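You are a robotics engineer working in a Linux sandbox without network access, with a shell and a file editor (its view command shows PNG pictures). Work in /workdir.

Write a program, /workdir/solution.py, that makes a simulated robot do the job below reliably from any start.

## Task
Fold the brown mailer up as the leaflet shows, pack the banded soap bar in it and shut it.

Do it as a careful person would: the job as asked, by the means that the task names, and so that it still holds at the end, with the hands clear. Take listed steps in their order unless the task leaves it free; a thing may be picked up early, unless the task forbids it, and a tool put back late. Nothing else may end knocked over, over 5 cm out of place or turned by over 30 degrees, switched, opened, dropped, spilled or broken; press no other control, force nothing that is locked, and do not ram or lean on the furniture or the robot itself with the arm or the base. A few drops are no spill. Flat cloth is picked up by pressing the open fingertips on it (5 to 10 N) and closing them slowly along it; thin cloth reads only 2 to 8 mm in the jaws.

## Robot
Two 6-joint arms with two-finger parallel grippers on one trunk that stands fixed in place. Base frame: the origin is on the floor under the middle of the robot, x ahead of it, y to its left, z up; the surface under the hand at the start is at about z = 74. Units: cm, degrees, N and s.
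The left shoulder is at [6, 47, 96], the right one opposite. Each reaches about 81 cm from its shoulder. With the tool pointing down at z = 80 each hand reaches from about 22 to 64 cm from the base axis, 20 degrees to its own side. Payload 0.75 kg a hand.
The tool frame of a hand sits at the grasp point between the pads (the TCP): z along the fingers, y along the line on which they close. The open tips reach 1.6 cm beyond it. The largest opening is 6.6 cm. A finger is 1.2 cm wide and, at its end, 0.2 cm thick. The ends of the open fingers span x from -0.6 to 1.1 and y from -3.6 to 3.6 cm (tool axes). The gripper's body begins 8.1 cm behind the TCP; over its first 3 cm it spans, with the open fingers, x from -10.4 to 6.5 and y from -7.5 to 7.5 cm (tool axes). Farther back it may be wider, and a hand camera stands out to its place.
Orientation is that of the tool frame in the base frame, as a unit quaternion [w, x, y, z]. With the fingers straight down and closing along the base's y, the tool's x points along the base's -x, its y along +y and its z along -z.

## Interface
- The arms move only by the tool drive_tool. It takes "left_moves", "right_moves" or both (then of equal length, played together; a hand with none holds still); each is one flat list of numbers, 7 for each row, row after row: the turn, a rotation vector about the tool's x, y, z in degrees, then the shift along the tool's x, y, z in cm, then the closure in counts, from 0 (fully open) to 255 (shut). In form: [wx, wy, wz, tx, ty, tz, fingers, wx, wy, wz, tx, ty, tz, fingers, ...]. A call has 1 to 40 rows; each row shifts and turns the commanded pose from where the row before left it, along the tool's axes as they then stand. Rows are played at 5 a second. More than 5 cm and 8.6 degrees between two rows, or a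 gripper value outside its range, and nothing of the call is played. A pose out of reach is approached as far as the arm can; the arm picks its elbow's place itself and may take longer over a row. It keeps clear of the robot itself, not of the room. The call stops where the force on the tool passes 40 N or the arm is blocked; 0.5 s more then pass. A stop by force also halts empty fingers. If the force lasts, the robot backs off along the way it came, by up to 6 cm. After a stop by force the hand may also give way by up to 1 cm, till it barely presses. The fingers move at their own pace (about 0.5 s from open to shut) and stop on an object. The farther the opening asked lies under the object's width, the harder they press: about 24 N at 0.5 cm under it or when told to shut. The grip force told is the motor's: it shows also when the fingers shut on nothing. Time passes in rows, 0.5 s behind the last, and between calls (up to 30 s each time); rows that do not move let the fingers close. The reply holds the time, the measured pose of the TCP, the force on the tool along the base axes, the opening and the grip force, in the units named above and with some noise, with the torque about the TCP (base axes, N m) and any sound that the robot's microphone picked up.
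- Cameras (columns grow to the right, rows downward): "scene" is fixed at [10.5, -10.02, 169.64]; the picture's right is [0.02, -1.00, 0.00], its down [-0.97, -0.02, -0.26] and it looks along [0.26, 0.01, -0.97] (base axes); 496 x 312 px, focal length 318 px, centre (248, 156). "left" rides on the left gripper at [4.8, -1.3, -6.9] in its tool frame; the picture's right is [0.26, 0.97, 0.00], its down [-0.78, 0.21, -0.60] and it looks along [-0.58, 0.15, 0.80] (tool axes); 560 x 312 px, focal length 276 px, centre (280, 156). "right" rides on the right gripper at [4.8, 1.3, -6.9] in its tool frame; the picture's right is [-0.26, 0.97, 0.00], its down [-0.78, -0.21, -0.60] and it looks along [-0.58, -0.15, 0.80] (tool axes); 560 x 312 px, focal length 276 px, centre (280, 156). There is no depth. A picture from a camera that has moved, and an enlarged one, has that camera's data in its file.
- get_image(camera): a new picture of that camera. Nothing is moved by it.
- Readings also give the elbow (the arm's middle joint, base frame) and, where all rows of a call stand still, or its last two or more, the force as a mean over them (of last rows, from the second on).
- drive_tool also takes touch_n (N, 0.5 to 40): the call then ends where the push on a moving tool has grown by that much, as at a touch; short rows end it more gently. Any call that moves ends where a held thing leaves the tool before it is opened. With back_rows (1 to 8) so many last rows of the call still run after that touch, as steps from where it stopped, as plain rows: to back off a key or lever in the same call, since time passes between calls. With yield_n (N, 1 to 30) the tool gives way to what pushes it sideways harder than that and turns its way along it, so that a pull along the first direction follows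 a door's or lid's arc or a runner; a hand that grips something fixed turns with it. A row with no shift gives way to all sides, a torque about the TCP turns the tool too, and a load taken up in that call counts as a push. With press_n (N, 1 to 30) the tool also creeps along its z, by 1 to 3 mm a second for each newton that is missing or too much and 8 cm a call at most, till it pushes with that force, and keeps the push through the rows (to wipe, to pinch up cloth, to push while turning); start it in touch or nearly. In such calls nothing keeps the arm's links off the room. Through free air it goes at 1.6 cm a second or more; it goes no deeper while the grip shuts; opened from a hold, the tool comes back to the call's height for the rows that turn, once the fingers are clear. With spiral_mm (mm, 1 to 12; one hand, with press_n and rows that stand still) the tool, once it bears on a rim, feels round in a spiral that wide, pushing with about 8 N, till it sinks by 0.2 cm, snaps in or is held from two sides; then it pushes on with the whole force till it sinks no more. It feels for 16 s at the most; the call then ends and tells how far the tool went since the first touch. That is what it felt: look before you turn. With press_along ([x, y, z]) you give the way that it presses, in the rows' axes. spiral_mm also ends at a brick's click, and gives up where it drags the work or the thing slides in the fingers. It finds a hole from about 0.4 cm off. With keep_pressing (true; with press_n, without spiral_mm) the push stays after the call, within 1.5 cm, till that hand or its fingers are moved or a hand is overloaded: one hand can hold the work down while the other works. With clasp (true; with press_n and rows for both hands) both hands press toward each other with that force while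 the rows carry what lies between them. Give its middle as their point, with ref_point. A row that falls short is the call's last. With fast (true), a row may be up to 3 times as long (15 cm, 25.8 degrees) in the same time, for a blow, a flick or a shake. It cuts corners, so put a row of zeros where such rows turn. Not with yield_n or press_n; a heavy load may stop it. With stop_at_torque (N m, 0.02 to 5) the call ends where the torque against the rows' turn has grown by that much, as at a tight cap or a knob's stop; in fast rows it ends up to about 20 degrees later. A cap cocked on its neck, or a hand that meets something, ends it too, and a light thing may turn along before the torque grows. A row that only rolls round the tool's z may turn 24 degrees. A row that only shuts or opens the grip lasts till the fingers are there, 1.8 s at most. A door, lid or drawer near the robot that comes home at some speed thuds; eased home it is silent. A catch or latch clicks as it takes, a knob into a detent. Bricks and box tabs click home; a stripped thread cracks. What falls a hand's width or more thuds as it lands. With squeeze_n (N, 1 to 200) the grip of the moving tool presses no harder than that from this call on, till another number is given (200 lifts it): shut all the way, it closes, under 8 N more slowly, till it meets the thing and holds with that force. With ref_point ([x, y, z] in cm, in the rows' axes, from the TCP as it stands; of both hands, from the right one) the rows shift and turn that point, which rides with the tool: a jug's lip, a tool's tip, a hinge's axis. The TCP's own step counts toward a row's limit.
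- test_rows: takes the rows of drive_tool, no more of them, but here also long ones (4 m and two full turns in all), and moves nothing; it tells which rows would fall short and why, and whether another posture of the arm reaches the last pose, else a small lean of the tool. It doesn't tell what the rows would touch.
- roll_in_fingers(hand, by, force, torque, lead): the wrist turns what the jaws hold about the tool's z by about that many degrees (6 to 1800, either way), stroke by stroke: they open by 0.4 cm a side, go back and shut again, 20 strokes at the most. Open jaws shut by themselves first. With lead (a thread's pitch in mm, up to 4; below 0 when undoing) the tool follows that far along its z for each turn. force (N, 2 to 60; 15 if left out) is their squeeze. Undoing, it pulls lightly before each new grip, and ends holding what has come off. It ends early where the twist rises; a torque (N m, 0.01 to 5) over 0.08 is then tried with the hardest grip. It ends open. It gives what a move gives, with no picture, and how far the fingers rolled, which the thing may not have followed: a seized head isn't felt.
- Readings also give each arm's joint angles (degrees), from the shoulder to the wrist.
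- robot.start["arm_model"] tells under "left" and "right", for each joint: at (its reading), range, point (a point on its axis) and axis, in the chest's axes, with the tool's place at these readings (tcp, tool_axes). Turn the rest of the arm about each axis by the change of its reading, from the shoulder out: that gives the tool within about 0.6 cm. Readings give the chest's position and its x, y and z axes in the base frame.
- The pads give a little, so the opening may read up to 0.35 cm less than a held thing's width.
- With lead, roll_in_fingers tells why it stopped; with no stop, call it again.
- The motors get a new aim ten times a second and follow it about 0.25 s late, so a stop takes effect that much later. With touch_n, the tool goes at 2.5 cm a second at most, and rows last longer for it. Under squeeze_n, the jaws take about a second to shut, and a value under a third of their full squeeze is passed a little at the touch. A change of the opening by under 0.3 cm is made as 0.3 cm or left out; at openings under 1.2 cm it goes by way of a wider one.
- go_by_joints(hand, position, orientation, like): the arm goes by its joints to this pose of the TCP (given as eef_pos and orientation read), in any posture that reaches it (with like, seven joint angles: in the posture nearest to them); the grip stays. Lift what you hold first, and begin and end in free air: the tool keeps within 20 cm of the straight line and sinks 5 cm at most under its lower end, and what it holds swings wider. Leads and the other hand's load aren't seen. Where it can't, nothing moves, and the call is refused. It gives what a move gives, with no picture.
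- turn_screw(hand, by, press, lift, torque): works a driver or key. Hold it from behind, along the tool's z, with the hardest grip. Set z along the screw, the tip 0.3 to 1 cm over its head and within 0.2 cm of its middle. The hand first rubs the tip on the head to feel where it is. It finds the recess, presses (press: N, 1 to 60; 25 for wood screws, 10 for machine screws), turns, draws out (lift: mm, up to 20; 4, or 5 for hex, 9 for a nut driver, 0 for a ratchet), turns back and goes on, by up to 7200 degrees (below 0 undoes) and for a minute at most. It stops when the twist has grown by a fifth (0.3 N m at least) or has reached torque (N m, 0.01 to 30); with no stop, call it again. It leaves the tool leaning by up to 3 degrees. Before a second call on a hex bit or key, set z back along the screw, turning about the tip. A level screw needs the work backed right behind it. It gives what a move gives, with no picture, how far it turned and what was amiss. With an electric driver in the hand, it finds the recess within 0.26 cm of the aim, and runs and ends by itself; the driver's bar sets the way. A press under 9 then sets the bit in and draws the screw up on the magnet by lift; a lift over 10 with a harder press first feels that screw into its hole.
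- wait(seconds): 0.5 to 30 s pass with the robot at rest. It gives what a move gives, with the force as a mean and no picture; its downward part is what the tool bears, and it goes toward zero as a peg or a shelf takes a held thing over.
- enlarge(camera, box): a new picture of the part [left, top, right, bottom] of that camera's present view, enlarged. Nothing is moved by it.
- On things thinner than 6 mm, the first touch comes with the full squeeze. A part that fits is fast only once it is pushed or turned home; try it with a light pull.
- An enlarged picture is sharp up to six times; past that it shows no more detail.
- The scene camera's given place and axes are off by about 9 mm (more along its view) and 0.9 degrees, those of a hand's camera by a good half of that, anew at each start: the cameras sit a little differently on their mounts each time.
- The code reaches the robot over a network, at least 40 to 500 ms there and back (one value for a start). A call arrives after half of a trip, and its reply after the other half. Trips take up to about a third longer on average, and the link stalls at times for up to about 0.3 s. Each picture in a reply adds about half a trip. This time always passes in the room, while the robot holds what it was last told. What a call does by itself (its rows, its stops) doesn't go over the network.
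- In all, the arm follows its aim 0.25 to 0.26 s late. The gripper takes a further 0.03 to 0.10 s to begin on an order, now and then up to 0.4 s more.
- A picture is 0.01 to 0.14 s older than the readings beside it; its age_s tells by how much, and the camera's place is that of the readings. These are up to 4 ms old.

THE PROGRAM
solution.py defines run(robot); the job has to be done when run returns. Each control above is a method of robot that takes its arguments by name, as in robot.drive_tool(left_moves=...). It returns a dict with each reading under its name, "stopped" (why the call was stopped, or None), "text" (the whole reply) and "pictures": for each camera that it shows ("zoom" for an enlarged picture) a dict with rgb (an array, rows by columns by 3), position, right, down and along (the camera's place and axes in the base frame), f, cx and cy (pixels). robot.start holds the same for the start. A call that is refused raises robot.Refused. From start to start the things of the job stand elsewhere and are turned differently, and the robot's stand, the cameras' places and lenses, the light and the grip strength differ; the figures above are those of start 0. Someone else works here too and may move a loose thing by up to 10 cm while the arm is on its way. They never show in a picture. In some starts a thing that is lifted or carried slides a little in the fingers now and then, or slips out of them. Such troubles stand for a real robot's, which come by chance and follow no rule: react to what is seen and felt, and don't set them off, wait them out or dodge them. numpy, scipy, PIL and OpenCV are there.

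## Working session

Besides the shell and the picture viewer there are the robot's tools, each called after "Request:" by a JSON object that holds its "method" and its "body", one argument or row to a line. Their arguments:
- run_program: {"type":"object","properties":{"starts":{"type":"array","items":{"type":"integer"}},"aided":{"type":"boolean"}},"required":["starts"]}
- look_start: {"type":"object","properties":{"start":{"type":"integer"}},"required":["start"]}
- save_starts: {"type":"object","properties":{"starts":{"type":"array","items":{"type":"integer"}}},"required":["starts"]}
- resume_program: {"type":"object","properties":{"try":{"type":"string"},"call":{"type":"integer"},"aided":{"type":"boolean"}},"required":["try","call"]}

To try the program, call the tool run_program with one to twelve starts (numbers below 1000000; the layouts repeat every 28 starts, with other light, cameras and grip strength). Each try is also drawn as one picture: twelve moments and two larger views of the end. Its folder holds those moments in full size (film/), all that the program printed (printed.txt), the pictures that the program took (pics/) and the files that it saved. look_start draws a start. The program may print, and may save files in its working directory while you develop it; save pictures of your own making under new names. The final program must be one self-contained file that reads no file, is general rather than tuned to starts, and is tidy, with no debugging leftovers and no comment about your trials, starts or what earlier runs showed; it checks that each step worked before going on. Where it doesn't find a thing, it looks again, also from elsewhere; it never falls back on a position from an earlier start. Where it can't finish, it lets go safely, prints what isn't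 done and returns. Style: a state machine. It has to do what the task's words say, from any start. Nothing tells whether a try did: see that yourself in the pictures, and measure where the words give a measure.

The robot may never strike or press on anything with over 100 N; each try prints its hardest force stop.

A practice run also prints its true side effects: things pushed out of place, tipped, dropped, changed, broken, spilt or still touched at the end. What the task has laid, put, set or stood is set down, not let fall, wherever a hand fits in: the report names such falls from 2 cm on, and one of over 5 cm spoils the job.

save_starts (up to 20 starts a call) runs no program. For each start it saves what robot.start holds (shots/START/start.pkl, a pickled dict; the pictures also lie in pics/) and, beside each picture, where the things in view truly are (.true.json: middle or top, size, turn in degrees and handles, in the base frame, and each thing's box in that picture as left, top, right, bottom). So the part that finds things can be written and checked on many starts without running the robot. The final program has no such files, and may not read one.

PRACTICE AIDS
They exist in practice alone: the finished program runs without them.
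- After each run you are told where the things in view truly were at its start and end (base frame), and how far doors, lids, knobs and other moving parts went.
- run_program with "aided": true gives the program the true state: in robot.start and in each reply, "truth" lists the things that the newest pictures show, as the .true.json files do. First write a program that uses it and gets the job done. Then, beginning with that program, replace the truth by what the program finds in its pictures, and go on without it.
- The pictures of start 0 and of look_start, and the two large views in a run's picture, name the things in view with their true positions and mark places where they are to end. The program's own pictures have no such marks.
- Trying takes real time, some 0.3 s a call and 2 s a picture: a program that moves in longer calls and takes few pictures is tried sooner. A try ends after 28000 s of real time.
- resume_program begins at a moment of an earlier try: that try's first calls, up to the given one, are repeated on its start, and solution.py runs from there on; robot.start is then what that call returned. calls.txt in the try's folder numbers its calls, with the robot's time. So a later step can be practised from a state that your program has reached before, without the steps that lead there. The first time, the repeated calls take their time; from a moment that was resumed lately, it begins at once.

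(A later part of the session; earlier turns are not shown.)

```bash
cd /workdir && ls && ls runs | tail -8 && wc -l dev/*.py && cat mk.py
```

```text
__pycache__
dev
ed.py
final_130.py
final_141.py
geo1.py
last.sh
mf.sh
mk.py
mk.sh
mock.py
old
pics
pry.sh
rect.py
res.py
runs
sheet.py
shots
solution.py
start0
141_start406
141_start407
141_start408
141_start409
141_start410
141_start419
142_start379
142_start401
    16 dev/an1.py
    26 dev/an2.py
    42 dev/an3.py
    29 dev/an4.py
    22 dev/an5.py
   107 dev/box.py
    48 dev/carryscan.py
    51 dev/coll.py
   422 dev/core.py
   109 dev/dbg.py
    10 dev/e1.py
    28 dev/e10.py
    16 dev/e11.py
    19 dev/e2.py
    12 dev/e3.py
    32 dev/e4.py
    28 dev/e5.py
    21 dev/e6.py
    28 dev/e7.py
    29 dev/e8.py
    20 dev/e9.py
    44 dev/earscan.py
     7 dev/exp.py
    20 dev/holdscan.py
    33 dev/kin.py
   112 dev/lib0.py
    14 dev/lk.py
    51 dev/reachscan.py
    24 dev/scan.py
   382 dev/see.py
    28 dev/soapscan.py
   925 dev/task.py
   594 dev/task_v1.py
    18 dev/topdata.py
    71 dev/vis0.py
  3438 total
#!/usr/bin/env python3
"""mk.py final | mk.py [RUN:STATE [LAST]]  -> solution.py   (Q=1: no pictures at notes)"""
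import sys,os,glob,py_compile,re
os.chdir('/workdir'); state=None; first=0; last=18
src=''.join(open(f'dev/{f}.py').read() for f in('core','box','see','task'))
if sys.argv[1:]==['final']:
    src=open('dev/head.txt').read()+''.join(l for l in src.splitlines(True) if '#DEV' not in l)
else:
    if len(sys.argv)>1 and ':' in sys.argv[1]:
        state={}
        for item in sys.argv[1].split(','):
            r,st=item.split(':'); d=glob.glob(f'runs/{r}')[0]; clock,blob=open(f'{d}/state_{st}.txt').read().split(); state[float(clock)]=(int(re.match(r'\d+',st)[0]),blob)
            c=min((abs(float(l.split()[1])-float(clock)),int(l.split()[0])) for l in open(f'{d}/calls.txt') if l.split()[3]=='wait')
            print('resume',d,'call',c)
    if len(sys.argv)>2: last=sys.argv[2]
    src+=open('dev/dbg.py').read()+f'FIRST,LAST={first},{last}\nSTATE={state!r}\nQUIET={bool(os.environ.get("Q"))}\nCAMS={os.environ.get("V","").split()}\nMAXTRIES={os.environ.get("T","TRIES")}\nFAULT={os.environ.get("F")}\n'
open('solution.py','w').write(src); py_compile.compile('solution.py')
```

```bash
cd /workdir && cat dev/task.py | head -480
```

```text
# ---------------------------------------------------------------- handling the mailer

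OTHER = {"left": "right", "right": "left"}

# Where the mailer lies for a step, so that both hands can work on it. With the work top square to the robot: (x, y, heading);
# with the top at a slant: (depth from its near edge, place along that edge, heading).
Site = namedtuple("Site", "square slanting")
PRYING = Site((35.9, 1.0, 10), (7.8, -26.5, 26))
FOLDING = Site((35.4, 1.0, 10), (8.2, -26.5, 26))
CORNERING = Site((35.4, 1.0, 10), (8.5, -24.5, 7))
TURNED = Site((35.5, 2.5, -12), (8.5, -24.5, -8))
PACKING = Site((32.3, -2.0, 0), (7.0, -20.0, -9))
MIDDLE = Site((35.0, 0.0, 0), (9.0, -23.0, 0))


class Work:
    """Hands, eyes and mailer, and the moves that all steps share."""

    def __init__(self, robot):
        self.robot, self.hands = robot, Hands(robot)
        self.eyes, self.box = Eyes(robot, self.hands), None
        self.views, self.confirmed, self.pressed = [], True, False
        self.route = []                          # the way that the soap bar has come, while it is in the hand
        self.go = 1                              # how many times the present step has been begun

    @property
    def slanting(self):
        """Whether the work top stands at a slant to the robot, so that the right hand has to reach far."""
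        return self.eyes.top.angle > 20

    def on(self, panel, folds, spot, R, grip=None, **more):
        """Aim at a spot of the blank, with these creases folded so far."""
        return Aim(self.box.point(*spot, panel, folds), R, grip, **more)

    def held(self, name, tilt, bearing, roll):
        """Axes of a hand whose fingers lean by `tilt` toward the lid (bearing 0) or the mailer's far side (90)."""
        return rz(self.box.yaw) @ slanted(name, tilt, bearing, roll)

    def poke(self, panel, folds, spot, R, force=0.0, gap=0.0, finger=0, face=1):
        """Aim that puts a fingertip on the outside (face 1) or inside (-1) of a panel."""
        inward = face * self.box.frame(panel, folds)[0][:, 2]
        corner = np.clip(4 * R.T @ inward, -1, 1) * (0.6, 0.2, 0)
        return self.on(panel, folds, (*spot, CARD * (face < 0)), R, closure(gap), at=finger_tip(finger, gap) + corner, push=force * inward)

    def park(self, stance=WATCH):
        x, y, _ = self.site(MIDDLE)
        self.hands.travel({name: self.eyes.stance(name, stance, vec(x, y + 7 * s, TABLE), 35.5) for name, s in SIDE.items()})

    def look(self, *parts):
        """Take the hands away and find the mailer again, these parts newly folded."""
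        for stance, reach, swing in ((LOW if self.box.folds["lid"] > 80 else WATCH, 12, 24), ((15, 40, 40), 16, 60), ((5, 90, 90), 16, 180)):
            self.park(stance)
            self.views = self.eyes.views(self.box)
            box, fit = track(self.box, self.views, parts, reach, swing)
            self.seen(box, fit, parts)  #DEV
            if fit > 0.65:
                self.box, self.confirmed = box, False
                return
        raise Lost("the mailer is not seen standing on the table")

    def confirm(self, hidden=False):
        """Is the mailer still where it was seen? If the arms may hide it, on a later go only a clear sight of it elsewhere counts."""
        box, fit = track(self.box, self.eyes.views(self.box), reach=11, swing=12)
        self.say("   confirm", box.place - self.box.place, round(fit, 2))  #DEV
        doubtful = hidden and fit < 0.6 and self.go > 1
        if (np.abs(box.place - self.box.place) > (1.0, 1.0, 4.0)).any() and not doubtful:
            raise Trouble("the mailer is not where it was")
        self.confirmed = True

    def approach(self, aims, back=6.0, near=1.0, side=0.0):
        """Bring hands from afar to just short of their aims, along the fingers; before the first touch, look once more."""
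        self.hands.travel({name: aim.but(side - back * aim.R[:, 2] + 2 * UP) for name, aim in aims.items()})
        self.hands.move({name: aim.but(-near * aim.R[:, 2]) for name, aim in aims.items()}, step=1.5)
        self.hands.settle(*aims)
        if not self.confirmed:
            self.confirm(hidden=True)

    def withdraw(self, *names, back=6.0, up=2.0):
        ways = {}
        for name in names:
            aim = self.hands[name].aim.but(push=(0, 0, 0))
            ways[name] = [aim.but(-0.6 * aim.R[:, 2]), aim.but(-back * aim.R[:, 2] + up * UP)]
        self.hands.move(ways, step=1.5)

    def let_go(self, name, gap=3.0, back=5.0):
        aim = self.hands[name].aim.but(push=(0, 0, 0))
        self.hands.move({name: [aim, aim.but(grip=closure(gap))]}, free=False, dwell=2)
        self.withdraw(name, back=back)

    def hold(self, name, aim, force=20.0, side=0.0):
        """Hold the mailer down with shut fingertips."""
        self.approach({name: aim}, side=side)
        self.hands.move({name: [aim, aim.but(push=(0, 0, -force))]}, step=0.5, free=False)

    def hold_floor(self, name, x, y, R):
        """With the lid up, the hand comes from the front, so that it nudges the lid back and does not land on its edge."""
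        self.hold(name, Aim(self.box.point(x, y, CARD), R, SHUT), side=self.box.way(-3.2 * (self.box.folds["back"] > 80), 0, 0))

    def hold_left_wall(self, tilt=72):
        """Nudge the tray into line with both fingertips, then hold it down by its left wall, just clear of the lid."""
        hands, R = self.hands, self.held("left", tilt, 90, 90)

        def aim(y, z):
            return Aim(self.box.point(-1.0, y, z), R, closure(5.2), at=TIP - (0.6 * np.sign(R[2, 0]), 0, 0))
        wall, nudge = 8.97 + 0.5 * cos(tilt), 0.6
        self.approach({"left": aim(wall + 0.8, 5.3)}, near=0.0)
        hands.move({"left": aim(wall - nudge, 5.3)}, step=0.4, free=False, dwell=2)
        self.box.centre += self.box.way(0, hands["left"].miss() @ self.box.way(0, 1, 0) - nudge, 0)
        hands.move({"left": [aim(wall + 0.4, 5.3), aim(wall + 0.4, 6.4), aim(8.62, 6.4)]}, step=0.8)
        hands.settle("left")
        hands.move({"left": [aim(8.62, 5.8), aim(8.62, 5.8).but(push=-12 * UP)]}, step=0.5, free=False)

    def leave_left_wall(self):
        aim = self.hands["left"].aim.but(push=(0, 0, 0))
        self.hands.move({"left": [aim, aim.but(0.5 * UP), aim.but(self.box.way(0, 6, 3))]}, step=1.5)

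    def together(self, name, way, step=1.0, brace=0.85):
        """Move a hand that works on the mailer, while the hand that holds it down pushes back."""
        holder = self.hands[OTHER[name]].aim
        braced = [holder.but(push=holder.push * UP - brace * aim.push * (1, 1, 0)) for aim in way]
        self.hands.move({name: way, OTHER[name]: braced}, step=step, free=False)

    def shut_on_card(self, name, aim):
        self.hands.move({name: aim}, step=0.8, free=False, dwell=3)
        if not 0.05 < self.hands[name].gap < 0.6:
            raise Trouble(f"the {name} hand did not get hold of the card")

    def pinch_front(self, name, y, slant=0.0, camera=1, depth=3.0):
        """Take the standing front wall by its faces at `y`, the hand slanting out to its own side."""
        box, upright = self.box, {"front": 89}
        axes = box.frame("front", upright)[0]
        R = tool_axes(axes @ vec(cos(slant), -SIDE[name] * sin(slant), 0), axes @ vec(0, camera * SIDE[name], 0))
        pinch = self.on("front", upright, (depth - 10.6, y, CARD / 2), R, SHUT)
        self.approach({name: pinch.but(box.way(-3.5 * cos(box.folds["front"]), 0, 0), grip=closure(4.5))}, near=0.0)
        self.shut_on_card(name, pinch)
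        return pinch

    def tip_up(self, name, pinch, pivots, angle):
        """Tip the mailer about two of its corners; gives the way back."""
        first, second = (self.box.point(*corner, 0) for corner in pivots)
        way = []
        for share in np.linspace(0, 1, 4):
            swing = turn(unit(second - first) * angle * share)
            way.append(pinch.but(point=first + swing @ (pinch.point - first) + 0.4 * share * UP, R=swing @ pinch.R))
        self.hands.move({name: way}, step=0.6, free=False, dwell=2)
        return way[::-1]

    def drag(self, place):
        """Press a fingertip of each hand on the flat blank and draw it to a place."""
        box, hands = self.box, self.hands
        halfway = vec(*place[:2], box.yaw + 0.3 * (place[2] - box.yaw))
        spots, axes = {}, {}

        def awkwardness(spot):
            backed = min(self.eyes.top.depth(blank.point(*spot)) for blank in (box, Mailer(*place))) > 2
            return not backed, abs(box.point(*spot)[0] - 35)
        for name, s in SIDE.items():
            spots[name] = min(((x, 10.5 * s, CARD) for x in (-3.5, 0, 3.5, 7.5)), key=awkwardness)
            leans = [slanted(name, tilt, 80, 0) for tilt in (12, 22, 32, 42)]
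            beyond = box.point(*spots[name]) + (1.5, -1.5 * s, 2)
            axes[name] = next((R for R in leans if hands[name].reaches(Aim(beyond, R))), leans[-1])

        def aims(where, force=0.0):
            return {name: Aim(Mailer(*where).point(*spots[name]), axes[name], SHUT, push=-force * UP) for name in HANDS}
        self.approach(aims(box.place))
        hands.move(aims(box.place), step=0.5, free=False)
        way = [aims(where, 9) for where in [*np.linspace(box.place, halfway, 4), *np.linspace(halfway, place, 4)[1:]]]
        hands.move({name: [both[name] for both in way] for name in HANDS}, step=0.6, free=False, dwell=2)
        lead = dict.fromkeys(HANDS, np.zeros(3))
        for _ in range(4):
            short = {name: (aim.point - hands[name].where()) * (1, 1, 0) for name, aim in way[-1].items()}
            if max(map(np.linalg.norm, short.values())) < 0.3:
                break
            lead = {name: lead[name] + short[name] for name in HANDS}
            hands.move({name: aim.but(lead[name]) for name, aim in way[-1].items()}, step=0.6, free=False, dwell=2)
        hands.move(way[-1], free=False)
        self.box = Mailer(*place, box.folds)
        self.withdraw(*HANDS)

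    def slide(self, name, place):
        """Slide the mailer over the table with the hand that holds it."""
        aim, box = self.hands[name].aim, self.box
        way = []
        for x, y, yaw in np.linspace(box.place, place, 5):
            R = rz(yaw - box.yaw)
            way.append(aim.but(point=vec(x, y, TABLE) + R @ (aim.point - box.centre), R=R @ aim.R))
        self.hands.move({name: way}, step=0.8, free=False)
        self.box = Mailer(*place, box.folds)

    def site(self, site):
        """Place and heading of a working site, shifted sideways with the free part of the work top."""
        top = self.eyes.top
        if not top:
            return vec(*site.square)
        (u, v, heading), usual = (vec(top.near, 0, 0) + site.slanting, -2.5) if self.slanting else (site.square, 23.5)
        x, y, _ = rz(top.angle) @ vec(u, v + np.interp(top.left - usual, (-7, 0, 5), (-5.6, 0, 2)), 0)
        return vec(x, y, heading)

    def bring_to(self, place, exactly=False):
        """Move the mailer to where both hands can work on it, unless it is there; tells whether it had to be moved."""
        overhung = self.box.folds["tuck"] > 30 and self.box.folds["lid"] > -15
        for moves, slack in enumerate((0.5 if exactly else 1.0, 1.0, 1.5, 2.0)):
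            if (np.abs((self.box.place - place) @ rz(self.eyes.top.angle)) < (slack + overhung) * vec(1.0, 1.6, 4.0)).all():
                return moves > 0
            if self.box.folds["front"] < 45:
                self.drag(place)
            elif overhung:
                self.hold_left_wall(tilt=60)
                self.slide("left", place)
                self.leave_left_wall()
            else:
                name = "left" if self.box.centre[1] > -5 and self.box.yaw < 20 else "right"
                self.pinch_front(name, 3.0 * SIDE[name], 26, -1, 1.5 if self.box.locked("right outer") else 3.0)    # above the soap
                self.slide(name, place)
                self.let_go(name, back=8)
            self.look("front", "back")
        raise Trouble("the mailer does not stay where it is put")

    def set_back(self):
        """Take the soap bar back the way it came and put it down, if it is still in the hand."""
        way, self.route = self.route[::-1], []
        if way and self.hands["right"].gap > 2:
            self.hands.move({"right": way}, step=1.2, free=False)

    def back_off(self):
        """After a step that went wrong: open both hands and draw them out along their fingers."""
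        hands, waiting = self.hands, list(HANDS)
        for step in (hands.slacken, self.set_back):
            with suppress(Trouble):
                step()
        for name in HANDS * 2:
            with suppress(Trouble):
                if name in waiting:
                    hands.move({name: hands[name].aim.but(grip=closure(hands[name].gap + 3))}, free=False, dwell=3, squeeze_n=200)
                    if hands[name].where(TIP)[2] < TABLE + 21:
                        self.withdraw(name, back=7, up=3)
                    waiting.remove(name)
        with suppress(Trouble):
            self.park()
        hands.agree()


# ---------------------------------------------------------------- the steps

# How the hand is held while it turns an ear: (ear's angle, lean, bearing, roll)
EAR_HANDS = {
    "left back ear": ((-20, 42, 105, -120), (20, 42, 92, -135), (90, 46, 90, -180), (138, 50, 88, -192)),
    "right back ear": ((-20, 46, 80, 60), (90, 46, 75, 60), (140, 48, 70, 62)),
    "left front ear": ((-20, 14, 100, -180), (138, 18, 100, -180)),
    "right front ear": ((-20, 14, 50, -80), (90, 15, 75, -90), (140, 20, 95, -90)),
}
# Where and how the other hand holds the floor down meanwhile: (x, y, lean, bearing, roll)
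EAR_HOLDS = {"left": (-0.8, 3.6, 15, 75, -180), "right": (-1.0, -2.5, 20, 52, -90)}
# Folds from which on an ear counts as folded in, and a wing as turned far enough to be crimped
EAR_IN, WING_TURNED = {"front": 45, "back": 65}, 38


def spring_back(peak):
    """The angle that a crease keeps after it was folded so far."""
    return 0.62 * peak - 5.5 * np.sign(peak)


class Job(Work):
    """The leaflet's steps. Card springs back, so each crease is folded well past where it is to stay."""

    def survey(self):
        """Find the flat blank, and learn from it where the hands and cameras truly are."""
        eyes, hands = self.eyes, self.hands
        aside = {name: Aim((32, 2 + 30 * s, 94), DOWN, OPEN) for name, s in SIDE.items()}

        def blank(view, guess=Mailer(36, -2, 0), swing=180):
            return follow(search(guess, [view], 21, swing, 1.5), [view])[0]
        hands.travel(aside)
        view = eyes.scene_view(vec(40, -2, TABLE), 34)
        box = before = blank(view)
        if not locate_camera(view, box):
            self.park()
            box = blank(eyes.hand_view("left"))
            hands.travel(aside)
            before = blank(eyes.scene_view(box.point(5, 0, 0), 23), box, 12)
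        sightings = {}
        for name in HANDS:
            sightings[name] = eyes.sightings(name, box)
            hands.travel({name: aside[name]})
            view = eyes.scene_view(box.point(5, 0, 0), 23)
            again = blank(view, before, 36)
            self.say("   survey", box.place, before.place, again.place, len(sightings[name]))  #DEV
            if np.linalg.norm(again.centre - before.centre) > 1.0:
                raise Trouble("the blank has been moved")
        box = eyes.calibrate(box, sightings)
        self.say("   calibrated", box.place, [len(sightings[name]) for name in HANDS])  #DEV
        if locate_camera(view, box):
            eyes.scene.pose = view.pose
        scene = eyes.scene_view(box.centre, 60)
        self.park()
        eyes.top = find_top(box, scene, eyes.views(box) + [view for name in HANDS for _, view in sightings[name]])
        self.box = box
        if self.slanting:
            hands["right"].stretch = 56.3        # this arm works far out there, and an arm that is almost straight misjudges its force
        self.anchor()  #DEV
        self.say("   top", eyes.top)  #DEV

    # -- front and back walls

    def pad(self, along=0, forward=4):
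        """Axes of an open hand whose outer pad faces the front wall's edge, and which finger that is."""
        out, edge = self.box.way(-1, 0, 0), self.box.way(0, -1, 0)
        R = turn(forward * edge) @ tool_axes(-UP * cos(along) - edge * sin(along), edge)
        return R, int(np.sign(R[:, 1] @ out))

    def lift_front(self):
        if self.slanting:
            self.scoop_front()
        else:
            self.pry_front()
        self.box.folds["front"] = 30
        self.withdraw(*HANDS)

    def scoop_front(self):
        """Put a fingertip under the front wall where it overhangs the work top, and lift it."""
        (R, finger), y = self.pad(forward=35), -3.5

        def aim(angle, force=0.0, x=-9.5):
            folds = {"front": angle}
            return self.on("front", folds, (x, y, 0), R, closure(5.0), at=finger_tip(finger, 5.0), push=force * self.box.frame("front", folds)[0][:, 2])
        self.hold_behind_front(0.0, -2.0)
        self.approach({"right": aim(-15, x=-12.0)}, back=4, near=0.0)
        self.together("right", [aim(-26)] + [aim(a, 3) for a in np.linspace(-14, 72, 8)], step=0.8)
        self.note("scooped", "right", "left")  #DEV
        self.together("right", [aim(50), aim(25), aim(20, x=-12.5)], step=1.2)

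    def pry_front(self):
        """Seat a pad on the table against the front wall's edge, and lift the edge by friction."""
        box, top, push = self.box, 44, 8.0
        (R, finger), y = self.pad(), 2.3 if box.centre[1] < -1.5 else -2.3

        def aim(angle, off=0.0, force=0.0, up=0.0):
            axes = box.frame("front", {"front": angle})[0]
            return self.on("front", {"front": angle}, (-10.6 - off, y, 0), R, closure(5.0), at=finger_tip(finger, 5.0),
                           push=force * axes[:, 0] + up * axes[:, 2])
        self.hold_behind_front(2.1, y)
        self.approach({"right": aim(0, 0.5)})
        seat = [aim(0, 0.5), aim(0, 0.5, 0, -7), aim(0, 0, 0, -7), aim(0, 0, 3, -7), aim(0, 0, 6, -7), aim(0, 0, 6, -13), aim(0, 0, push, -13)]
        self.together("right", seat, step=0.4, brace=1.0)
        lift = [aim(a, 0, np.interp(a, (25, 42), (push, 7)), 4.5) for a in np.linspace(2, top, 8)]
        self.together("right", [aim(0, 0, push)] + lift, step=0.5, brace=1.0)
        self.note("pried", "right", "left")  #DEV
        self.together("right", [aim(top, 0, 4), aim(top), aim(top, 1.5)])

    def sweep_front(self, begin):
        """Push the lifted front wall over, with a pad behind its edge, and let it spring back."""
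        box, hands = self.box, self.hands
        (R, finger), overlap = self.pad(along=15), 1.1

        def aim(angle, off=0.0, load=0.0):
            gap, axes = np.interp(angle, (30, 100), (5.0, 2.5)), box.frame("front", {"front": angle})[0]
            result = self.on("front", {"front": angle}, (-10.6 + (angle > 90) * overlap, -4.5, 0), R, closure(gap), at=finger_tip(finger, gap))
            result.point += box.way(-off, 0, 0) - (angle <= 90) * overlap * UP
            result.point[2] = max(result.point[2], TABLE + 0.35)
            result.push = load * (5 * axes[:, 2] + np.interp(angle, (20, 50), (6.0, 1.5)) * axes[:, 0])
            return result
        clear = aim(begin, 1.5)
        if np.linalg.norm(hands["right"].where() - clear.point) > 8:
            hands.travel({"right": clear.but((overlap + 3) * UP)})
        hands.move({"right": [clear.but((overlap + 1) * UP), clear]}, step=1.5)
        self.together("right", [aim(begin), aim(begin + 1, 0, 1)] + [aim(a, 0, 1) for a in np.linspace(begin + 8, 143, 9)], step=1.5)
        self.robot.wait(seconds=3)
        self.note("swept", "right")  #DEV
        self.together("right", [aim(a) for a in np.linspace(138, 76, 5)] + [aim(76, 1.5), aim(76, 1.5).but((overlap + 2) * UP)], step=2.5)
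        box.folds["front"] = 76

    def hold_behind_front(self, x, y):
        self.hold("left", Aim(self.box.point(x, y, CARD), self.box.axes(lean(-25, -26), (-0.55, -0.83, 0)), SHUT), 22)

    def fold_front(self):
        self.hold_behind_front(3.4, -1.0 + 2.0 * (self.box.centre[1] < -1.5))
        self.sweep_front(min(self.box.folds["front"] - 2, 60))
        self.withdraw(*HANDS)

    def hold_right_flap(self):
        """Hold the blank down so far out that the lid's wing swings past the hand."""
        self.hold_floor("right", 1.0, -16.3, self.held("right", 34, 90, 0))

    def raise_back(self):
        """Tip the blank by its front wall, slip a finger under the lid and lift the back wall with it."""
        box, hands = self.box, self.hands

        def fork(angle, load=0.0):
            folds = {"back": min(angle, 140), "lid": min(angle / 3, 10) * load + max(angle - 140, 0)}
            R = rz(np.interp(angle, (12, 27, 100), (19, 10, -20))) @ self.held("left", 54, 90, np.interp(angle, (12, 27), (28, 18)))
            edge = np.interp(angle, (50, 90), (1, 0))
            return self.on("tuck", folds, (22.8, 5 + 2.3 * edge, 0), R, OPEN, at=finger_tip(1) + vec(0.7 * (1 - edge), 0, -2.5 * edge),
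                           push=load * 1.6 * box.frame("lid", folds)[0][:, 2])
        flat, begin = box.folds["back"] < 10, max(box.folds["back"] - 4, 8.2)
        under = fork(begin)
        hands.travel({"left": under.but(box.way(0, 4.5, 5))})
        hands.move({"left": under.but(box.way(0, 4.5, 0))})
        hands.settle("left")
        if flat:
            lower = self.tip_up("right", self.pinch_front("right", 5.5, 16), ((4.6, -20.4), (24.5, -7.0)), 10)
            hands.move({"left": under}, step=1.5)
            hands.move({"right": lower}, step=0.8, free=False)
            self.let_go("right")
            self.hold_floor("right", -1.0, 1.0, box.axes(lean(5, 12), (0.2 * self.slanting, -1, 0)))
            self.together("left", [fork(a, 1) for a in np.linspace(10, 62, 6)], step=1.5)
            self.together("left", [fork(a) for a in np.linspace(55, 26, 4)], step=2.5)
            self.withdraw("right", back=7)
            self.note("half", "left")  #DEV
        self.hold_right_flap()
        if not flat:
            hands.move({"left": under}, step=1.5)
        self.together("left", [fork(a, 1) for a in np.linspace(32 if flat else begin + 6, 80, 5)], step=1.5)
        self.together("left", [fork(a, 1) for a in np.linspace(90, 143, 6)], step=1.5)
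        self.robot.wait(seconds=3)
        self.note("143", "left", "right")  #DEV
        self.together("left", [fork(a) for a in np.linspace(135, 70, 6)], step=2.5)
        box.folds.update(back=77, lid=4)
        self.withdraw(*HANDS)

    def crease_back(self):
        """Lay the back wall over and press it down, so that it stays upright."""
        box, hands = self.box, self.hands
        self.hold_right_flap()

        def aim(angle, x, force=0.0, bend=2.0):
            R = self.held("left", np.interp(angle, (95, 136), (42, 16)), np.interp(angle, (95, 136), (99, 110)), 0)
            return self.poke("back" if x < 10.65 else "lid", {"back": angle, "lid": bend}, (x, 1.5), R, force)
        behind = aim(min(box.folds["back"] - 14, 62), 21.5)
        hands.travel({"left": [behind.but(box.way(0, 14, 5)), behind.but(4 * UP)]})
        hands.move({"left": behind})
        over = [aim(a, 21.5, 1.5, 6) for a in np.linspace(80, 136, 6)]
        self.together("left", over + [aim(138, 17, 2, 6), aim(139, 13, 3, 4), aim(140, 9.5, 5)], step=1.5)
        press = aim(151, 9.5, 10.5)
        self.together("left", [press.but(push=press.push * (0.6, 0.6, 1.1))], step=0.5)
        self.robot.wait(seconds=10)
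        self.note("pressed", "left", "right")  #DEV
        way = [aim(140, 9.5), aim(136, 13), aim(132, 17), aim(128, 21.5)] + [aim(a, 21.5) for a in np.linspace(115, 75, 4)]
        self.together("left", way, step=2.5)
        hands.move({"left": way[-1].but(box.way(1, 0, 6))})
        box.folds.update({"back": 88, "left back ear": -20, "right back ear": -20})
        self.withdraw("right")

    # -- ears and side walls

    def fold_ear(self, name, panel):
        table = np.array(EAR_HANDS[panel], float)
        spot = (7.4 if "back" in panel else -7.4, 12.1 * SIDE[name])

        def aim(angle, force=0.0):
            R = self.held(name, *(np.interp(angle, table[:, 0], table[:, i]) for i in (1, 2, 3)))
            return self.poke(panel, {panel: angle}, spot, R, force)
        begin = min(self.box.folds[panel], 0)
        clear = 1.8 if "back" in panel else -0.8 - 4 * cos(self.box.folds["front"])    # the wall leans out over the ear
        self.approach({name: aim(begin - 19).but(self.box.way(clear, 0, 0))}, near=0.0)
        self.together(name, [aim(a, 1.8) for a in np.linspace(begin, 142, 12)], step=0.8)
        self.robot.wait(seconds=3)
        self.note(panel, name)  #DEV
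        self.together(name, [aim(a) for a in np.linspace(128, 60, 5)], step=1.5)
        self.box.folds[panel] = 82
        self.withdraw(name)

    def fold_ears(self, name):
        box, other = self.box, OTHER[name]
        x, y, *stance = EAR_HOLDS[other]
        self.hold_floor(other, x, y, self.held(other, *stance))
        back, front = f"{name} back ear", f"{name} front ear"
        if box.folds[back] < EAR_IN["back"]:
            self.fold_ear(name, back)
        if box.folds[front] < EAR_IN["front"]:
            self.hands.travel({name: Aim(box.point(-3, 20 * SIDE[name], 14), self.held(name, *EAR_HANDS[front][0][1:]))})
            self.fold_ear(name, front)
        self.withdraw(other)

    def right_back_wall(self, name):
        """Push the lid from behind till it is upright: short of that the ear stands too high, past it the wing is in the way."""
        box, hands, s = self.box, self.hands, SIDE[name]
        R = self.held(name, 45, 100, 0)
```

```bash
cd /workdir && cat dev/task.py | tail -n +481
```

```text
        def aim(angle, force=0.0):
            return self.poke("lid", {"back": angle, "lid": 2}, (19.5, 5 * s), R, force)
        hands.travel({name: aim(60).but(box.way(0, 11 * s, 2))})
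        hands.move({name: aim(60)})
        self.together(name, [aim(78, 1), aim(90, 1)], step=1.2)
        self.together(name, [aim(75)], step=1.2)
        hands.move({name: aim(72).but(box.way(0, 11 * s, 2))})
        self.note("left it", name)  #DEV
        box.folds["back"] = 87

    def hold_front(self, name):
        """Keep the front wall upright and the mailer down; gives the aim of the pinch."""
        pinch = self.pinch_front(name, 3.0 * SIDE[name], 26, -1)
        self.hands.move({name: pinch.but(push=(0, 0, -14))}, free=False)
        return pinch

    def raise_side(self, name):
        """Tip the mailer, slip a finger under the side flap and lift the outer wall."""
        box, hands, other, s = self.box, self.hands, OTHER[name], SIDE[name]

        def fork(angle, load=0.0):
            bend = min(angle / 4, 12) * load
            folds, R = side_folds(name, angle, bend, bend), self.held(name, np.interp(angle, (20, 90), (55, 42)), 95, 0)
            finger, edge = int(np.sign(R[:, 1] @ box.way(0, s, 0))), np.interp(angle, (25, 50), (1, 0))
            return self.on(f"{name} inner", folds, (-1, s * (18.4 + 2 * edge), 0), R, OPEN, at=finger_tip(finger) - 2.5 * edge * UP,
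                           push=load * 1.8 * box.frame(f"{name} inner", folds)[0][:, 2])
        pinch, under = self.pinch_front(other, -3.0 * s, 26, -1), fork(25)
        hands.travel({name: under.but(box.way(0, 3.5 * s, 6))})
        hands.move({name: under.but(box.way(0, 3.5 * s, 0))})
        hands.settle(name)
        pivot = 8.97 if box.folds[f"{other} outer"] > 45 else 20.4
        rise = 6.6 - box.point(0, 20.4 * s, 0, f"{name} inner")[2] + TABLE
        lower = self.tip_up(other, pinch, ((-4.6 * s, -pivot * s), (4.6 * s, -pivot * s)), np.degrees(max(rise, 0) / (20.4 + pivot)))
        hands.move({name: under}, step=1.5)
        self.note("under", name, other)  #DEV
        hands.move({other: lower + [pinch.but(push=(0, 0, -20))]}, step=0.8, free=False)
        self.together(name, [fork(a, 1) for a in np.linspace(25, 93, 7)], step=1.2)
        self.robot.wait(seconds=2)
        self.note("raised", name)  #DEV
        self.together(name, [fork(a) for a in np.linspace(85, 42, 4)], step=2.5)
        box.folds.update(side_folds(name, 50, 5, 3))
        self.withdraw(name, back=5, up=0)
        self.let_go(other, back=8)

    def roll_side(self, name):
        """Push the inner wall over the ears with one finger, till the open jaws stand astride the whole wall."""
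        box, hands, s = self.box, self.hands, SIDE[name]

        def axes(tilt):
            early = np.interp(tilt, (12, 18), (0, 1))
            R = box.axes(lean(8 - 7 * early, -s * tilt), (1, 0.2 * s * early, 0))
            return R, int(np.sign(R[:, 1] @ box.way(0, s, 0)))

        def inner(angle, curl, tilt, force, y=19.2):
            (R, finger), x = axes(tilt), np.interp(curl, (80, 135), (-3.0, -1.1))    # at first the camera has to pass in front of the lid
            return self.poke(f"{name} inner", side_folds(name, angle, curl / 2, curl / 2), (x, y * s), R, force, FULL_GAP, -finger)

        def outer(angle, x, y, tilt, gap):
            R, finger = axes(tilt)
            return self.poke(f"{name} outer", {f"{name} outer": angle}, (x, y * s), R, 2, gap, finger)
        raised, curled = min(box.folds[f"{name} outer"], 65), box.folds[f"{name} top"] + box.folds[f"{name} inner"]
        if curled < 75:
            y = np.interp(curled, (35, 60), (19.2, 17.6))
            way = [inner(raised, min(curled, 10), 20, 1, y), inner((raised + 88) / 2, curled + 5, 20, 1.5, y), inner(88, curled + 15, 18, 2, y)]
            later = (96, 35, 14), (95, 55, 10), (92, 80, 6), (91, 100, 3), (90, 120, 0), (90, 140, 0)
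            way += [inner(angle, curl, tilt, 3) for angle, curl, tilt in later if curl > curled + 15]
        else:                                                                        # it was rolled before, and has sprung open
            way = [outer(angle, -3.0, 13.9, 22, FULL_GAP) for angle in np.linspace(raised, 91, 4)]
            way += [outer(91, -3.0, 13.9, 22, 4.4), outer(91, -2.0, 13.0, 0, 4.2), outer(90, -1.1, 11.4, 0, 3.0)]
        behind = way[0].but(box.way(0, 3.0 * s, 0) + 0.5 * UP, push=(0, 0, 0))
        hands.travel({name: behind.but(box.way(0, 2 * s, 6))})
        hands.move({name: behind})
        self.together(name, way, step=0.8)
        self.note("rolled", name)  #DEV

    def latch_side(self, name):
        """Squeeze the wall flat, lifting the tab over the floor, then draw the tab down till it clicks into its slot."""
        box, hands, arm = self.box, self.hands, self.hands[name]
        squeeze = Aim(box.point(-1.1, 8.5 * SIDE[name], 2.6), box.axes(lean(8, 0), (1, 0, 0)), SHUT)
        hands.clicks = 0
        for _ in range(4):
            hands.move({name: squeeze.but(-0.4 * UP, grip=closure(2.0))}, step=0.4, free=False, squeeze_n=200)
            hands.move({name: squeeze}, free=False, dwell=5)
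            self.note("squeezed", name)  #DEV
            if arm.gap < 0.55:
                raise Trouble(f"the {name} wall is not between the fingers")
            if arm.gap > 1.1:
                hands.move({name: squeeze.but(0.3 * UP, push=5 * UP)}, step=0.3, free=False, dwell=3)
                hands.move({name: squeeze}, step=0.3, free=False)
                self.note("lifted", name)  #DEV
            hands.move({name: squeeze}, free=False, dwell=3, squeeze_n=11)
            for depth in (0.8, 1.4):
                if arm.gap < 1.3 and not hands.clicks:
                    hands.move({name: squeeze.but(-depth * UP, push=-12 * depth * UP)}, step=0.3, free=False, dwell=2)
            hands.move({name: Aim(arm.where(TIP), squeeze.R, SHUT)}, free=False, squeeze_n=200)
            self.note("latched", name)  #DEV
            if hands.clicks:
                box.folds.update(locked_folds(name))
                return
        raise Trouble(f"the {name} tab did not click")

    def fold_side(self, name):
        box, other = self.box, OTHER[name]
        self.hold_front(other)
        if not box.locked(f"{other} outer"):
            self.right_back_wall(name)
        self.roll_side(name)
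        self.latch_side(name)
        self.let_go(other, back=8)
        if name == "left":
            self.slide(name, self.site(TURNED))
        self.let_go(name, gap=4.0, back=8)

    # -- packing

    def open_lid(self):
        """Push the lid back, so that it stays out of the way."""
        box, hands, peak = self.box, self.hands, -80

        def aim(angle, force=0.0):
            R = self.held("right", np.interp(-angle, (0, 60), (55, 45)), 5, 0)
            return self.poke("lid", {"lid": angle}, (19.6, -3.5), R, force, face=-1)
        pinch = self.pinch_front("left", 3.0, 26, -1)
        if (np.abs(box.place - self.site(PACKING)) > (0.5, 0.5, 2.0)).any():
            self.slide("left", self.site(PACKING))
            box, pinch = self.box, hands["left"].aim
        hands.move({"left": pinch.but(push=(0, 0, -14))}, free=False)
        before = aim(20)
        hands.travel({"right": before.but(-8 * before.R[:, 2])})
        hands.move({"right": before})
        self.together("right", [aim(a, 1.5) for a in np.linspace(0, peak, 7)], step=1.2)
        self.robot.wait(seconds=3)
        self.note("opened", "right")  #DEV
        self.together("right", [aim(a) for a in np.linspace(peak + 10, -15, 4)], step=2.5)
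        box.folds["lid"] = spring_back(peak)
        self.withdraw("right")
        self.let_go("left", back=8)

    def sight_soap(self):
        """Find the soap bar from afar, then look at it closely from above; None if it is nowhere to be seen."""
        hands, eyes = self.hands, self.eyes
        soap = find_soap([eyes.scene_view(eyes.top.point(18, 42), 26)]) or find_soap(self.views[:1])
        places = [soap.centre] if soap else []
        for target in places + [eyes.top.point(depth, across) for depth in (10, 24) for across in (51, 39)]:
            for _ in range(3):
                stance = eyes.stance("right", (8, 45, 0), target + 2 * UP, 27)
                hands.travel({"right": stance.about(target)})            # a hand that has to lean still looks at the target
                soap = find_soap([eyes.hand_view("right")])
                self.say("   soap", soap, self.soap())  #DEV
                if not soap:
                    break
                if soap.miss < 0.25 and np.linalg.norm(soap.centre - target) < 3:
                    return soap
                target = soap.centre
        return None

    def make_room(self, soap):
        """Slide the mailer aside if its lid would be in the hand's way at the soap bar, or may be hiding it."""
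        place = self.site(PACKING)
        x, y, _ = (soap.centre - (*place[:2], TABLE)) @ rz(place[2]) if soap else np.zeros(3)
        if y > -22 and x < 27:
            place += rz(place[2]) @ (0, min(y + 25, 4 if self.slanting else 11), 0)
        return self.bring_to(place)

    def take_soap(self, soap):
        """Lift the soap bar just off the table; gives how the hand leans on it."""
        hands = self.hands
        point, upright = soap.centre + 1.1 * UP, rz(soap.yaw) @ DOWN
        take = Aim(point, hands["right"].leaned(point, upright), closure(soap.size[1] + 1.1))
        hands.travel({"right": take.but(11 * UP)})
        hands.move({"right": take.but((soap.size[2] + 0.2) * UP)}, step=1.5)
        hands.settle("right")
        if not soap_in_place(soap, self.eyes.hand_view("right")):
            raise Trouble("the soap bar has been moved")
        hands.move({"right": take}, step=0.8)
        self.route = [take.but(grip=SHUT)]
        hands.move({"right": self.route}, free=False, dwell=6, squeeze_n=14)
        self.carry_soap(soap, [take.but(1.5 * UP, grip=SHUT)], step=0.8)
        return rotvec(upright.T @ take.R)

    def carry_soap(self, soap, way, **options):
        self.hands.move({"right": way}, **options)
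        self.route += way
        self.say("   gap", self.hands["right"].gap)  #DEV
        if abs(self.hands["right"].gap - soap.size[1]) > 0.5:
            raise Trouble("the soap bar is not between the fingers")

    def way_round_lid(self, beside):
        """From where the soap bar was lifted to an aim beside the tray, wide of the lid's wing."""
        lifted, past = self.hands["right"].aim, beside.but(self.box.way(9, -3, 0))
        way = [past, beside] if (lifted.point - past.point) @ self.box.way(1, 0, 0) > 0 else [beside]
        if self.slanting:        # a leaning hand passes over the wing, so it turns once it is clear of the other soaps
            return [lifted.but(8 * unit(past.point - lifted.point)), *way]
        return [*(aim.but(R=lifted.R) for aim in way), beside]

    def pack_soap(self):
        """Carry the soap bar low to the tray, lift it over the side wall and set it down on the floor."""
        soap = self.sight_soap()
        if self.make_room(soap):
            soap = self.sight_soap()
        if not soap:
            raise Trouble("the soap bar is not in sight")
        box, hands, taken = self.box, self.hands, self.take_soap(soap)
        tilt = np.clip(taken, -24, 24)                                           # with more, the camera would meet the side wall
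        height = 7.6 + soap.size[0] / 2 * sin(np.linalg.norm(taken - tilt))      # a tipped bar hangs lower
        put = Aim(box.point(0, abs(tilt[1]) / 20, CARD + 1.1), rz(box.yaw + 90) @ DOWN @ turn(tilt), SHUT)
        self.carry_soap(soap, self.way_round_lid(put.but(box.way(-1, -21, 1.3))))
        self.confirm()
        self.carry_soap(soap, [put.but(box.way(-1, -18, 3)), put.but(box.way(-1, -17, height))], step=1.5)
        self.carry_soap(soap, [put.but(box.way(-1, -5, height)), put.but(height * UP)], step=1.5)
        hands.settle("right")
        self.confirm()
        self.carry_soap(soap, [put.but(0.8 * UP)], step=1.0)
        hands.move({"right": put.but(push=(0, 0, -4))}, step=0.3, free=False)
        self.note("down", "right")  #DEV
        self.route = []
        hands.move({"right": put.but(grip=closure(5.7))}, free=False, dwell=3, squeeze_n=200)
        hands.move({"right": [put.but(6.5 * UP, grip=None), put.but(box.way(-1, -22, 9), grip=None)]}, step=1.5)

    # -- the lid

    def flap_grip(self, name, panel, angle, grip=SHUT):
        """Aim of a hand that holds the tuck flap or a wing by its faces."""
        s, folds = SIDE[name], {panel: angle}
        spot, slant, camera = ((23.0, 3.8 * s), 60, 1) if panel == "tuck" else ((14.8, 9.7 * s), 63, -1)
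        axes = self.box.frame(panel, folds)[0]
        R = tool_axes(axes @ vec(-cos(slant), -s * sin(slant), 0), axes @ vec(camera, 0, 0))
        return self.on(panel, folds, (*spot, CARD / 2), R, grip)

    def take_flap(self, name, panel):
        angle = self.box.folds[panel]
        self.approach({name: self.flap_grip(name, panel, angle, closure(5.0))}, near=0.0)
        self.shut_on_card(name, self.flap_grip(name, panel, angle))

    def twist(self, name, panel, peak):
        """Turn a held flap about its crease, and ease it back."""
        box, hands, rest = self.box, self.hands, spring_back(peak) - 2
        hands.move({name: [self.flap_grip(name, panel, a) for a in np.linspace(box.folds[panel], peak, 12)]}, step=1.2, free=False)
        self.robot.wait(seconds=3)
        self.note("twisted", name)  #DEV
        hands.move({name: [self.flap_grip(name, panel, a) for a in np.linspace(peak, rest, 5)]}, step=2.0, free=False)
        box.folds[panel] = rest

    def crimp(self, name):
        """Push a half-folded wing over with one finger, squeeze it onto the lid and let it spring back."""
        box, hands, s, panel = self.box, self.hands, SIDE[name], f"{name} wing"
        lid, lever = box.frame("lid")[0], 3.1
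        R = tool_axes(lid @ vec(-sin(18), -s * cos(18), 0), -lid[:, 0])
        finger = int(np.sign(R[:, 1] @ lid[:, 2]))

        def aim(angle, force=0.0):
            gap = lever * sin(max(angle, 90)) + np.interp(angle, (95, 115), (1.5, 0.5))
            return self.poke(panel, {panel: angle}, (15.2, s * (7.72 + lever)), R, 0, gap, finger).but(push=-force * s * lid[:, 1])

        def jaws(gap):
            return self.on("lid", {}, (15.2, s * (7.72 - lever), gap / 2), R, closure(gap))
        begin = min(box.folds[panel], 60)
        self.approach({name: aim(begin - 25)}, back=2.5, near=0.0)
        hands.move({name: [aim(a, 4) for a in np.linspace(begin, 130, 7)]}, step=0.8, free=False)
        hands.move({name: [aim(150, 2), jaws(1.1)]}, step=0.8, free=False)
        self.robot.wait(seconds=3)
        self.note("crimped", name)  #DEV
        hands.move({name: [jaws(4.5), jaws(FULL_GAP).but(-0.5 * lid[:, 2])]}, step=0.5, free=False)
        box.folds[panel] = 94
        self.withdraw(name, back=7, up=0)

    def fold_tuck(self):
        """The tuck flap stays short of square, so that it springs against the front wall and keeps the lid shut."""
        name, other = HANDS if self.slanting else HANDS[::-1]
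        self.take_flap(other, f"{other} wing")
        self.take_flap(name, "tuck")
        self.twist(name, "tuck", 120)
        self.let_go(name)
        self.let_go(other)

    def turn_wings(self):
        for name in HANDS:
            self.take_flap(name, f"{name} wing")
        for name in HANDS:
            if self.box.folds[f"{name} wing"] < WING_TURNED:
                self.twist(name, f"{name} wing", 100)
        for name in HANDS:
            self.let_go(name)

    def fold_wing(self, name):
        other = OTHER[name]
        self.take_flap(other, f"{other} wing")
        self.crimp(name)
        self.let_go(other, back=7)

    def lower_lid(self):
        """Push the lid over from behind, so that it comes to rest leaning forward."""
        box, hands = self.box, self.hands

        def aim(lid, force=0.0):
            R = self.held("right", np.interp(lid, (-40, 50), (55, 40)), np.interp(lid, (-40, 50), (108, 100)), 0)
            return self.poke("lid", {"lid": lid}, (18.8, -2.5), R, force)
        self.hold_left_wall()
        begin = box.folds["lid"]
        hands.travel({"right": aim(begin - 14).but(box.way(0, -11, 1))})
        hands.move({"right": aim(begin - 14)}, step=1.5)
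        hands.move({"right": [aim(a, 1.2) for a in np.linspace(begin, 60, 9)]}, step=1.2, free=False)
        self.robot.wait(seconds=2)
        self.note("lowered", "right", "left")  #DEV
        hands.move({"right": [aim(a) for a in (45, 30, 12)]}, step=1.5, free=False)
        box.folds["lid"] = 24
        hands.move({"right": aim(12).but(6 * UP)})
        self.leave_left_wall()

    def astride(self, lid, tuck=None, front=3.2, force=0.0, drive=0.0, tilt=0.0):
        """Aim of the right hand with one fingertip on the lid and the other on the tuck flap, or open if `tuck` is None."""
        box, folds = self.box, {"lid": lid, "tuck": tuck or 180 - lid}
        rear, sideways = box.point(17.9, 1.5, 0, "lid", folds), box.way(0, 1, 0)
        across = rear - box.point(20.6 + front, 1.5, 0, "tuck", folds) if tuck else FULL_GAP * box.way(cos(tilt), 0, sin(tilt))
        gap, R = np.linalg.norm(across), tool_axes(cos(20) * cross(sideways, unit(across)) + sin(20) * sideways, -sideways)
        return Aim(rear, R, closure(gap), at=finger_tip(int(np.sign(R[:, 1] @ across)), gap) - (0.5, 0, 0),
                   push=force * box.frame("lid", folds)[0][:, 2] + box.way(drive, 0, 0))

    def bear_on_lid(self, way, leeway):
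        self.hands.move({"right": way}, step=0.5, free=False, dwell=2)
        self.note("bear", "right", "left")  #DEV
        if np.linalg.norm(self.hands["right"].miss()) > leeway:
            raise Trouble("the lid does not come down")

    def tuck_in(self):
        """Pinch the tuck flap in while the lid comes down, till it is behind the front wall."""
        self.hold_left_wall()
        lid, tuck = min(self.box.folds["lid"] + 5, 50), min(self.box.folds["tuck"], 90)
        self.approach({"right": self.astride(lid, tuck)}, back=3.0)
        self.bear_on_lid([self.astride(lid, tuck), self.astride(max(lid, 42), tuck + 6, force=2)], 2.0)
        pinch = np.linspace((max(lid, 44), tuck + 14, 1.0), (54, 113, 3.4), 5)
        self.bear_on_lid([self.astride(a, t, force=2, drive=drive) for a, t, drive in pinch], 2.0)
        down = [self.astride(a, 113, front, force=2, drive=3) for a, front in ((58, 3.2), (63, 3.0), (68, 2.5), (72, 2.0))]
        self.bear_on_lid([*down, self.astride(74, force=3)], 2.5)
        self.leave_left_wall()

    def shut_lid(self):
        """Tuck the flap in, unless it is in, and press the lid home."""
        lid, self.pressed = self.box.folds["lid"], False
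        if lid < 60 or self.box.folds["tuck"] < 80:
            self.tuck_in()
        else:
            self.approach({"right": self.astride(min(lid - 6, 78))})
        self.bear_on_lid([self.astride(80, force=4), self.astride(90, force=5, tilt=-5), self.astride(90, force=16, tilt=-5)], 2.0)
        self.robot.wait(seconds=3)
        self.pressed = self.hands["right"].miss()[2] < 0.6
        self.box.folds.update(lid=91, tuck=88)
        self.withdraw("right")
        self.robot.wait(seconds=5)


# ---------------------------------------------------------------- the state machine

State = namedtuple("State", "task place act parts done needs", defaults=[()])
TRIES = 7


def folded(**ranges):
    """Test that these panels' folds lie within their ranges."""
    return lambda job: all(low <= job.box.folds[panel.replace("_", " ")] <= high for panel, (low, high) in ranges.items())


def ears_state(side):
    ears = {f"{side} {wall} ear": (least, 130) for wall, least in EAR_IN.items()}
    return State(f"fold the {side} ears in", CORNERING, lambda job: job.fold_ears(side), ["front", "back", *ears], folded(**ears))


def side_states(side, place):
    def raised(job):
        outer, top, inner = (job.box.folds[panel] for panel in side_folds(side, *LOCKED))
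        return outer + 0.3 * (top + inner) > 30
    return [State(f"raise the {side} wall", place, lambda job: job.raise_side(side), [f"{side} outer", "front"], raised, [f"fold the {side} ears in"]),
            State(f"roll the {side} wall in", place, lambda job: job.fold_side(side), [side, "front", "back"],
                  lambda job: job.box.locked(f"{side} outer"), [f"raise the {side} wall"])]


def wing_state(side):
    return State(f"fold the {side} wing", PACKING, lambda job: job.fold_wing(side), ["lid", f"{side} wing"],
                 folded(**{f"{side} wing": (82, 120)}), ["turn the wings in"])


STATES = {state.task: state for state in (
    State("find the flat mailer", None, Job.survey, [], lambda job: True),
    State("lift the front wall", PRYING, Job.lift_front, ["front"], folded(front=(17, 110))),
    State("fold the front wall up", FOLDING, Job.fold_front, ["front"], folded(front=(62, 110)), ["lift the front wall"]),
    State("raise the back wall", FOLDING, Job.raise_back, ["front", "back", "lid"], folded(back=(60, 110))),
    State("crease the back wall", FOLDING, Job.crease_back, ["back", "lid", "left back ear", "right back ear"],
          folded(back=(78, 110)), ["raise the back wall"]),
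    ears_state("left"),
    ears_state("right"),
    *side_states("left", CORNERING),
    *side_states("right", TURNED),
    State("open the lid wide", None, Job.open_lid, ["lid"], folded(lid=(-60, -33))),
    State("pack the soap bar", None, Job.pack_soap, ["lid"], lambda job: soap_inside(job.box, job.views)),
    State("fold the tuck flap", PACKING, Job.fold_tuck, ["lid", "tuck"], folded(tuck=(52, 90))),
    State("turn the wings in", PACKING, Job.turn_wings, ["lid", "left wing", "right wing"],
          folded(left_wing=(WING_TURNED, 120), right_wing=(WING_TURNED, 120))),
    wing_state("right"),
    wing_state("left"),
    State("bring the lid forward", PACKING, Job.lower_lid, ["lid"], folded(lid=(10, 120))),
    State("shut the lid", PACKING, Job.shut_lid, ["closure"], lambda job: job.pressed and job.box.folds["lid"] > 86, ["bring the lid forward"]),
)}


def attempt(job, state):
    """One go at a state: put the mailer in place, act, look; tells whether the state's work is seen done."""
    try:
        if state.place is not None:
            job.bring_to(job.site(state.place), exactly=job.go > 2)
        state.act(job)
        job.look(*state.parts)
    except (Trouble, job.robot.Refused) as trouble:
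        print(f"{state.task}: {trouble}")
        job.say("TROUBLE", state.task, trouble)  #DEV
        job.note("trouble", force=True)  #DEV
        job.back_off()
        if not job.box:
            return False
        job.look(*state.parts)
    return state.done(job)


def work_through(job, agenda):
    """Take the states in turn. One that fails is tried again, after those before it whose work has come undone."""
    tries = Counter()
    while agenda and tries[agenda[0]] < TRIES:
        state = STATES[agenda[0]]
        job.begin(state.task, tries[state.task])  #DEV
        tries[state.task] += 1
        job.go = tries[state.task]
        if attempt(job, state):
            del agenda[0]
        else:
            agenda[:0] = [task for task in state.needs if not STATES[task].done(job)]


def run(robot):
    job, agenda = Job(robot), list(STATES)
    try:
        work_through(job, agenda)
    except (Lost, Trouble, robot.Refused) as trouble:
        print(trouble)
        with suppress(Trouble, robot.Refused):
            job.back_off()
    print("not done: " + ", ".join(agenda) if agenda else "the soap bar is packed and the mailer is shut")
```

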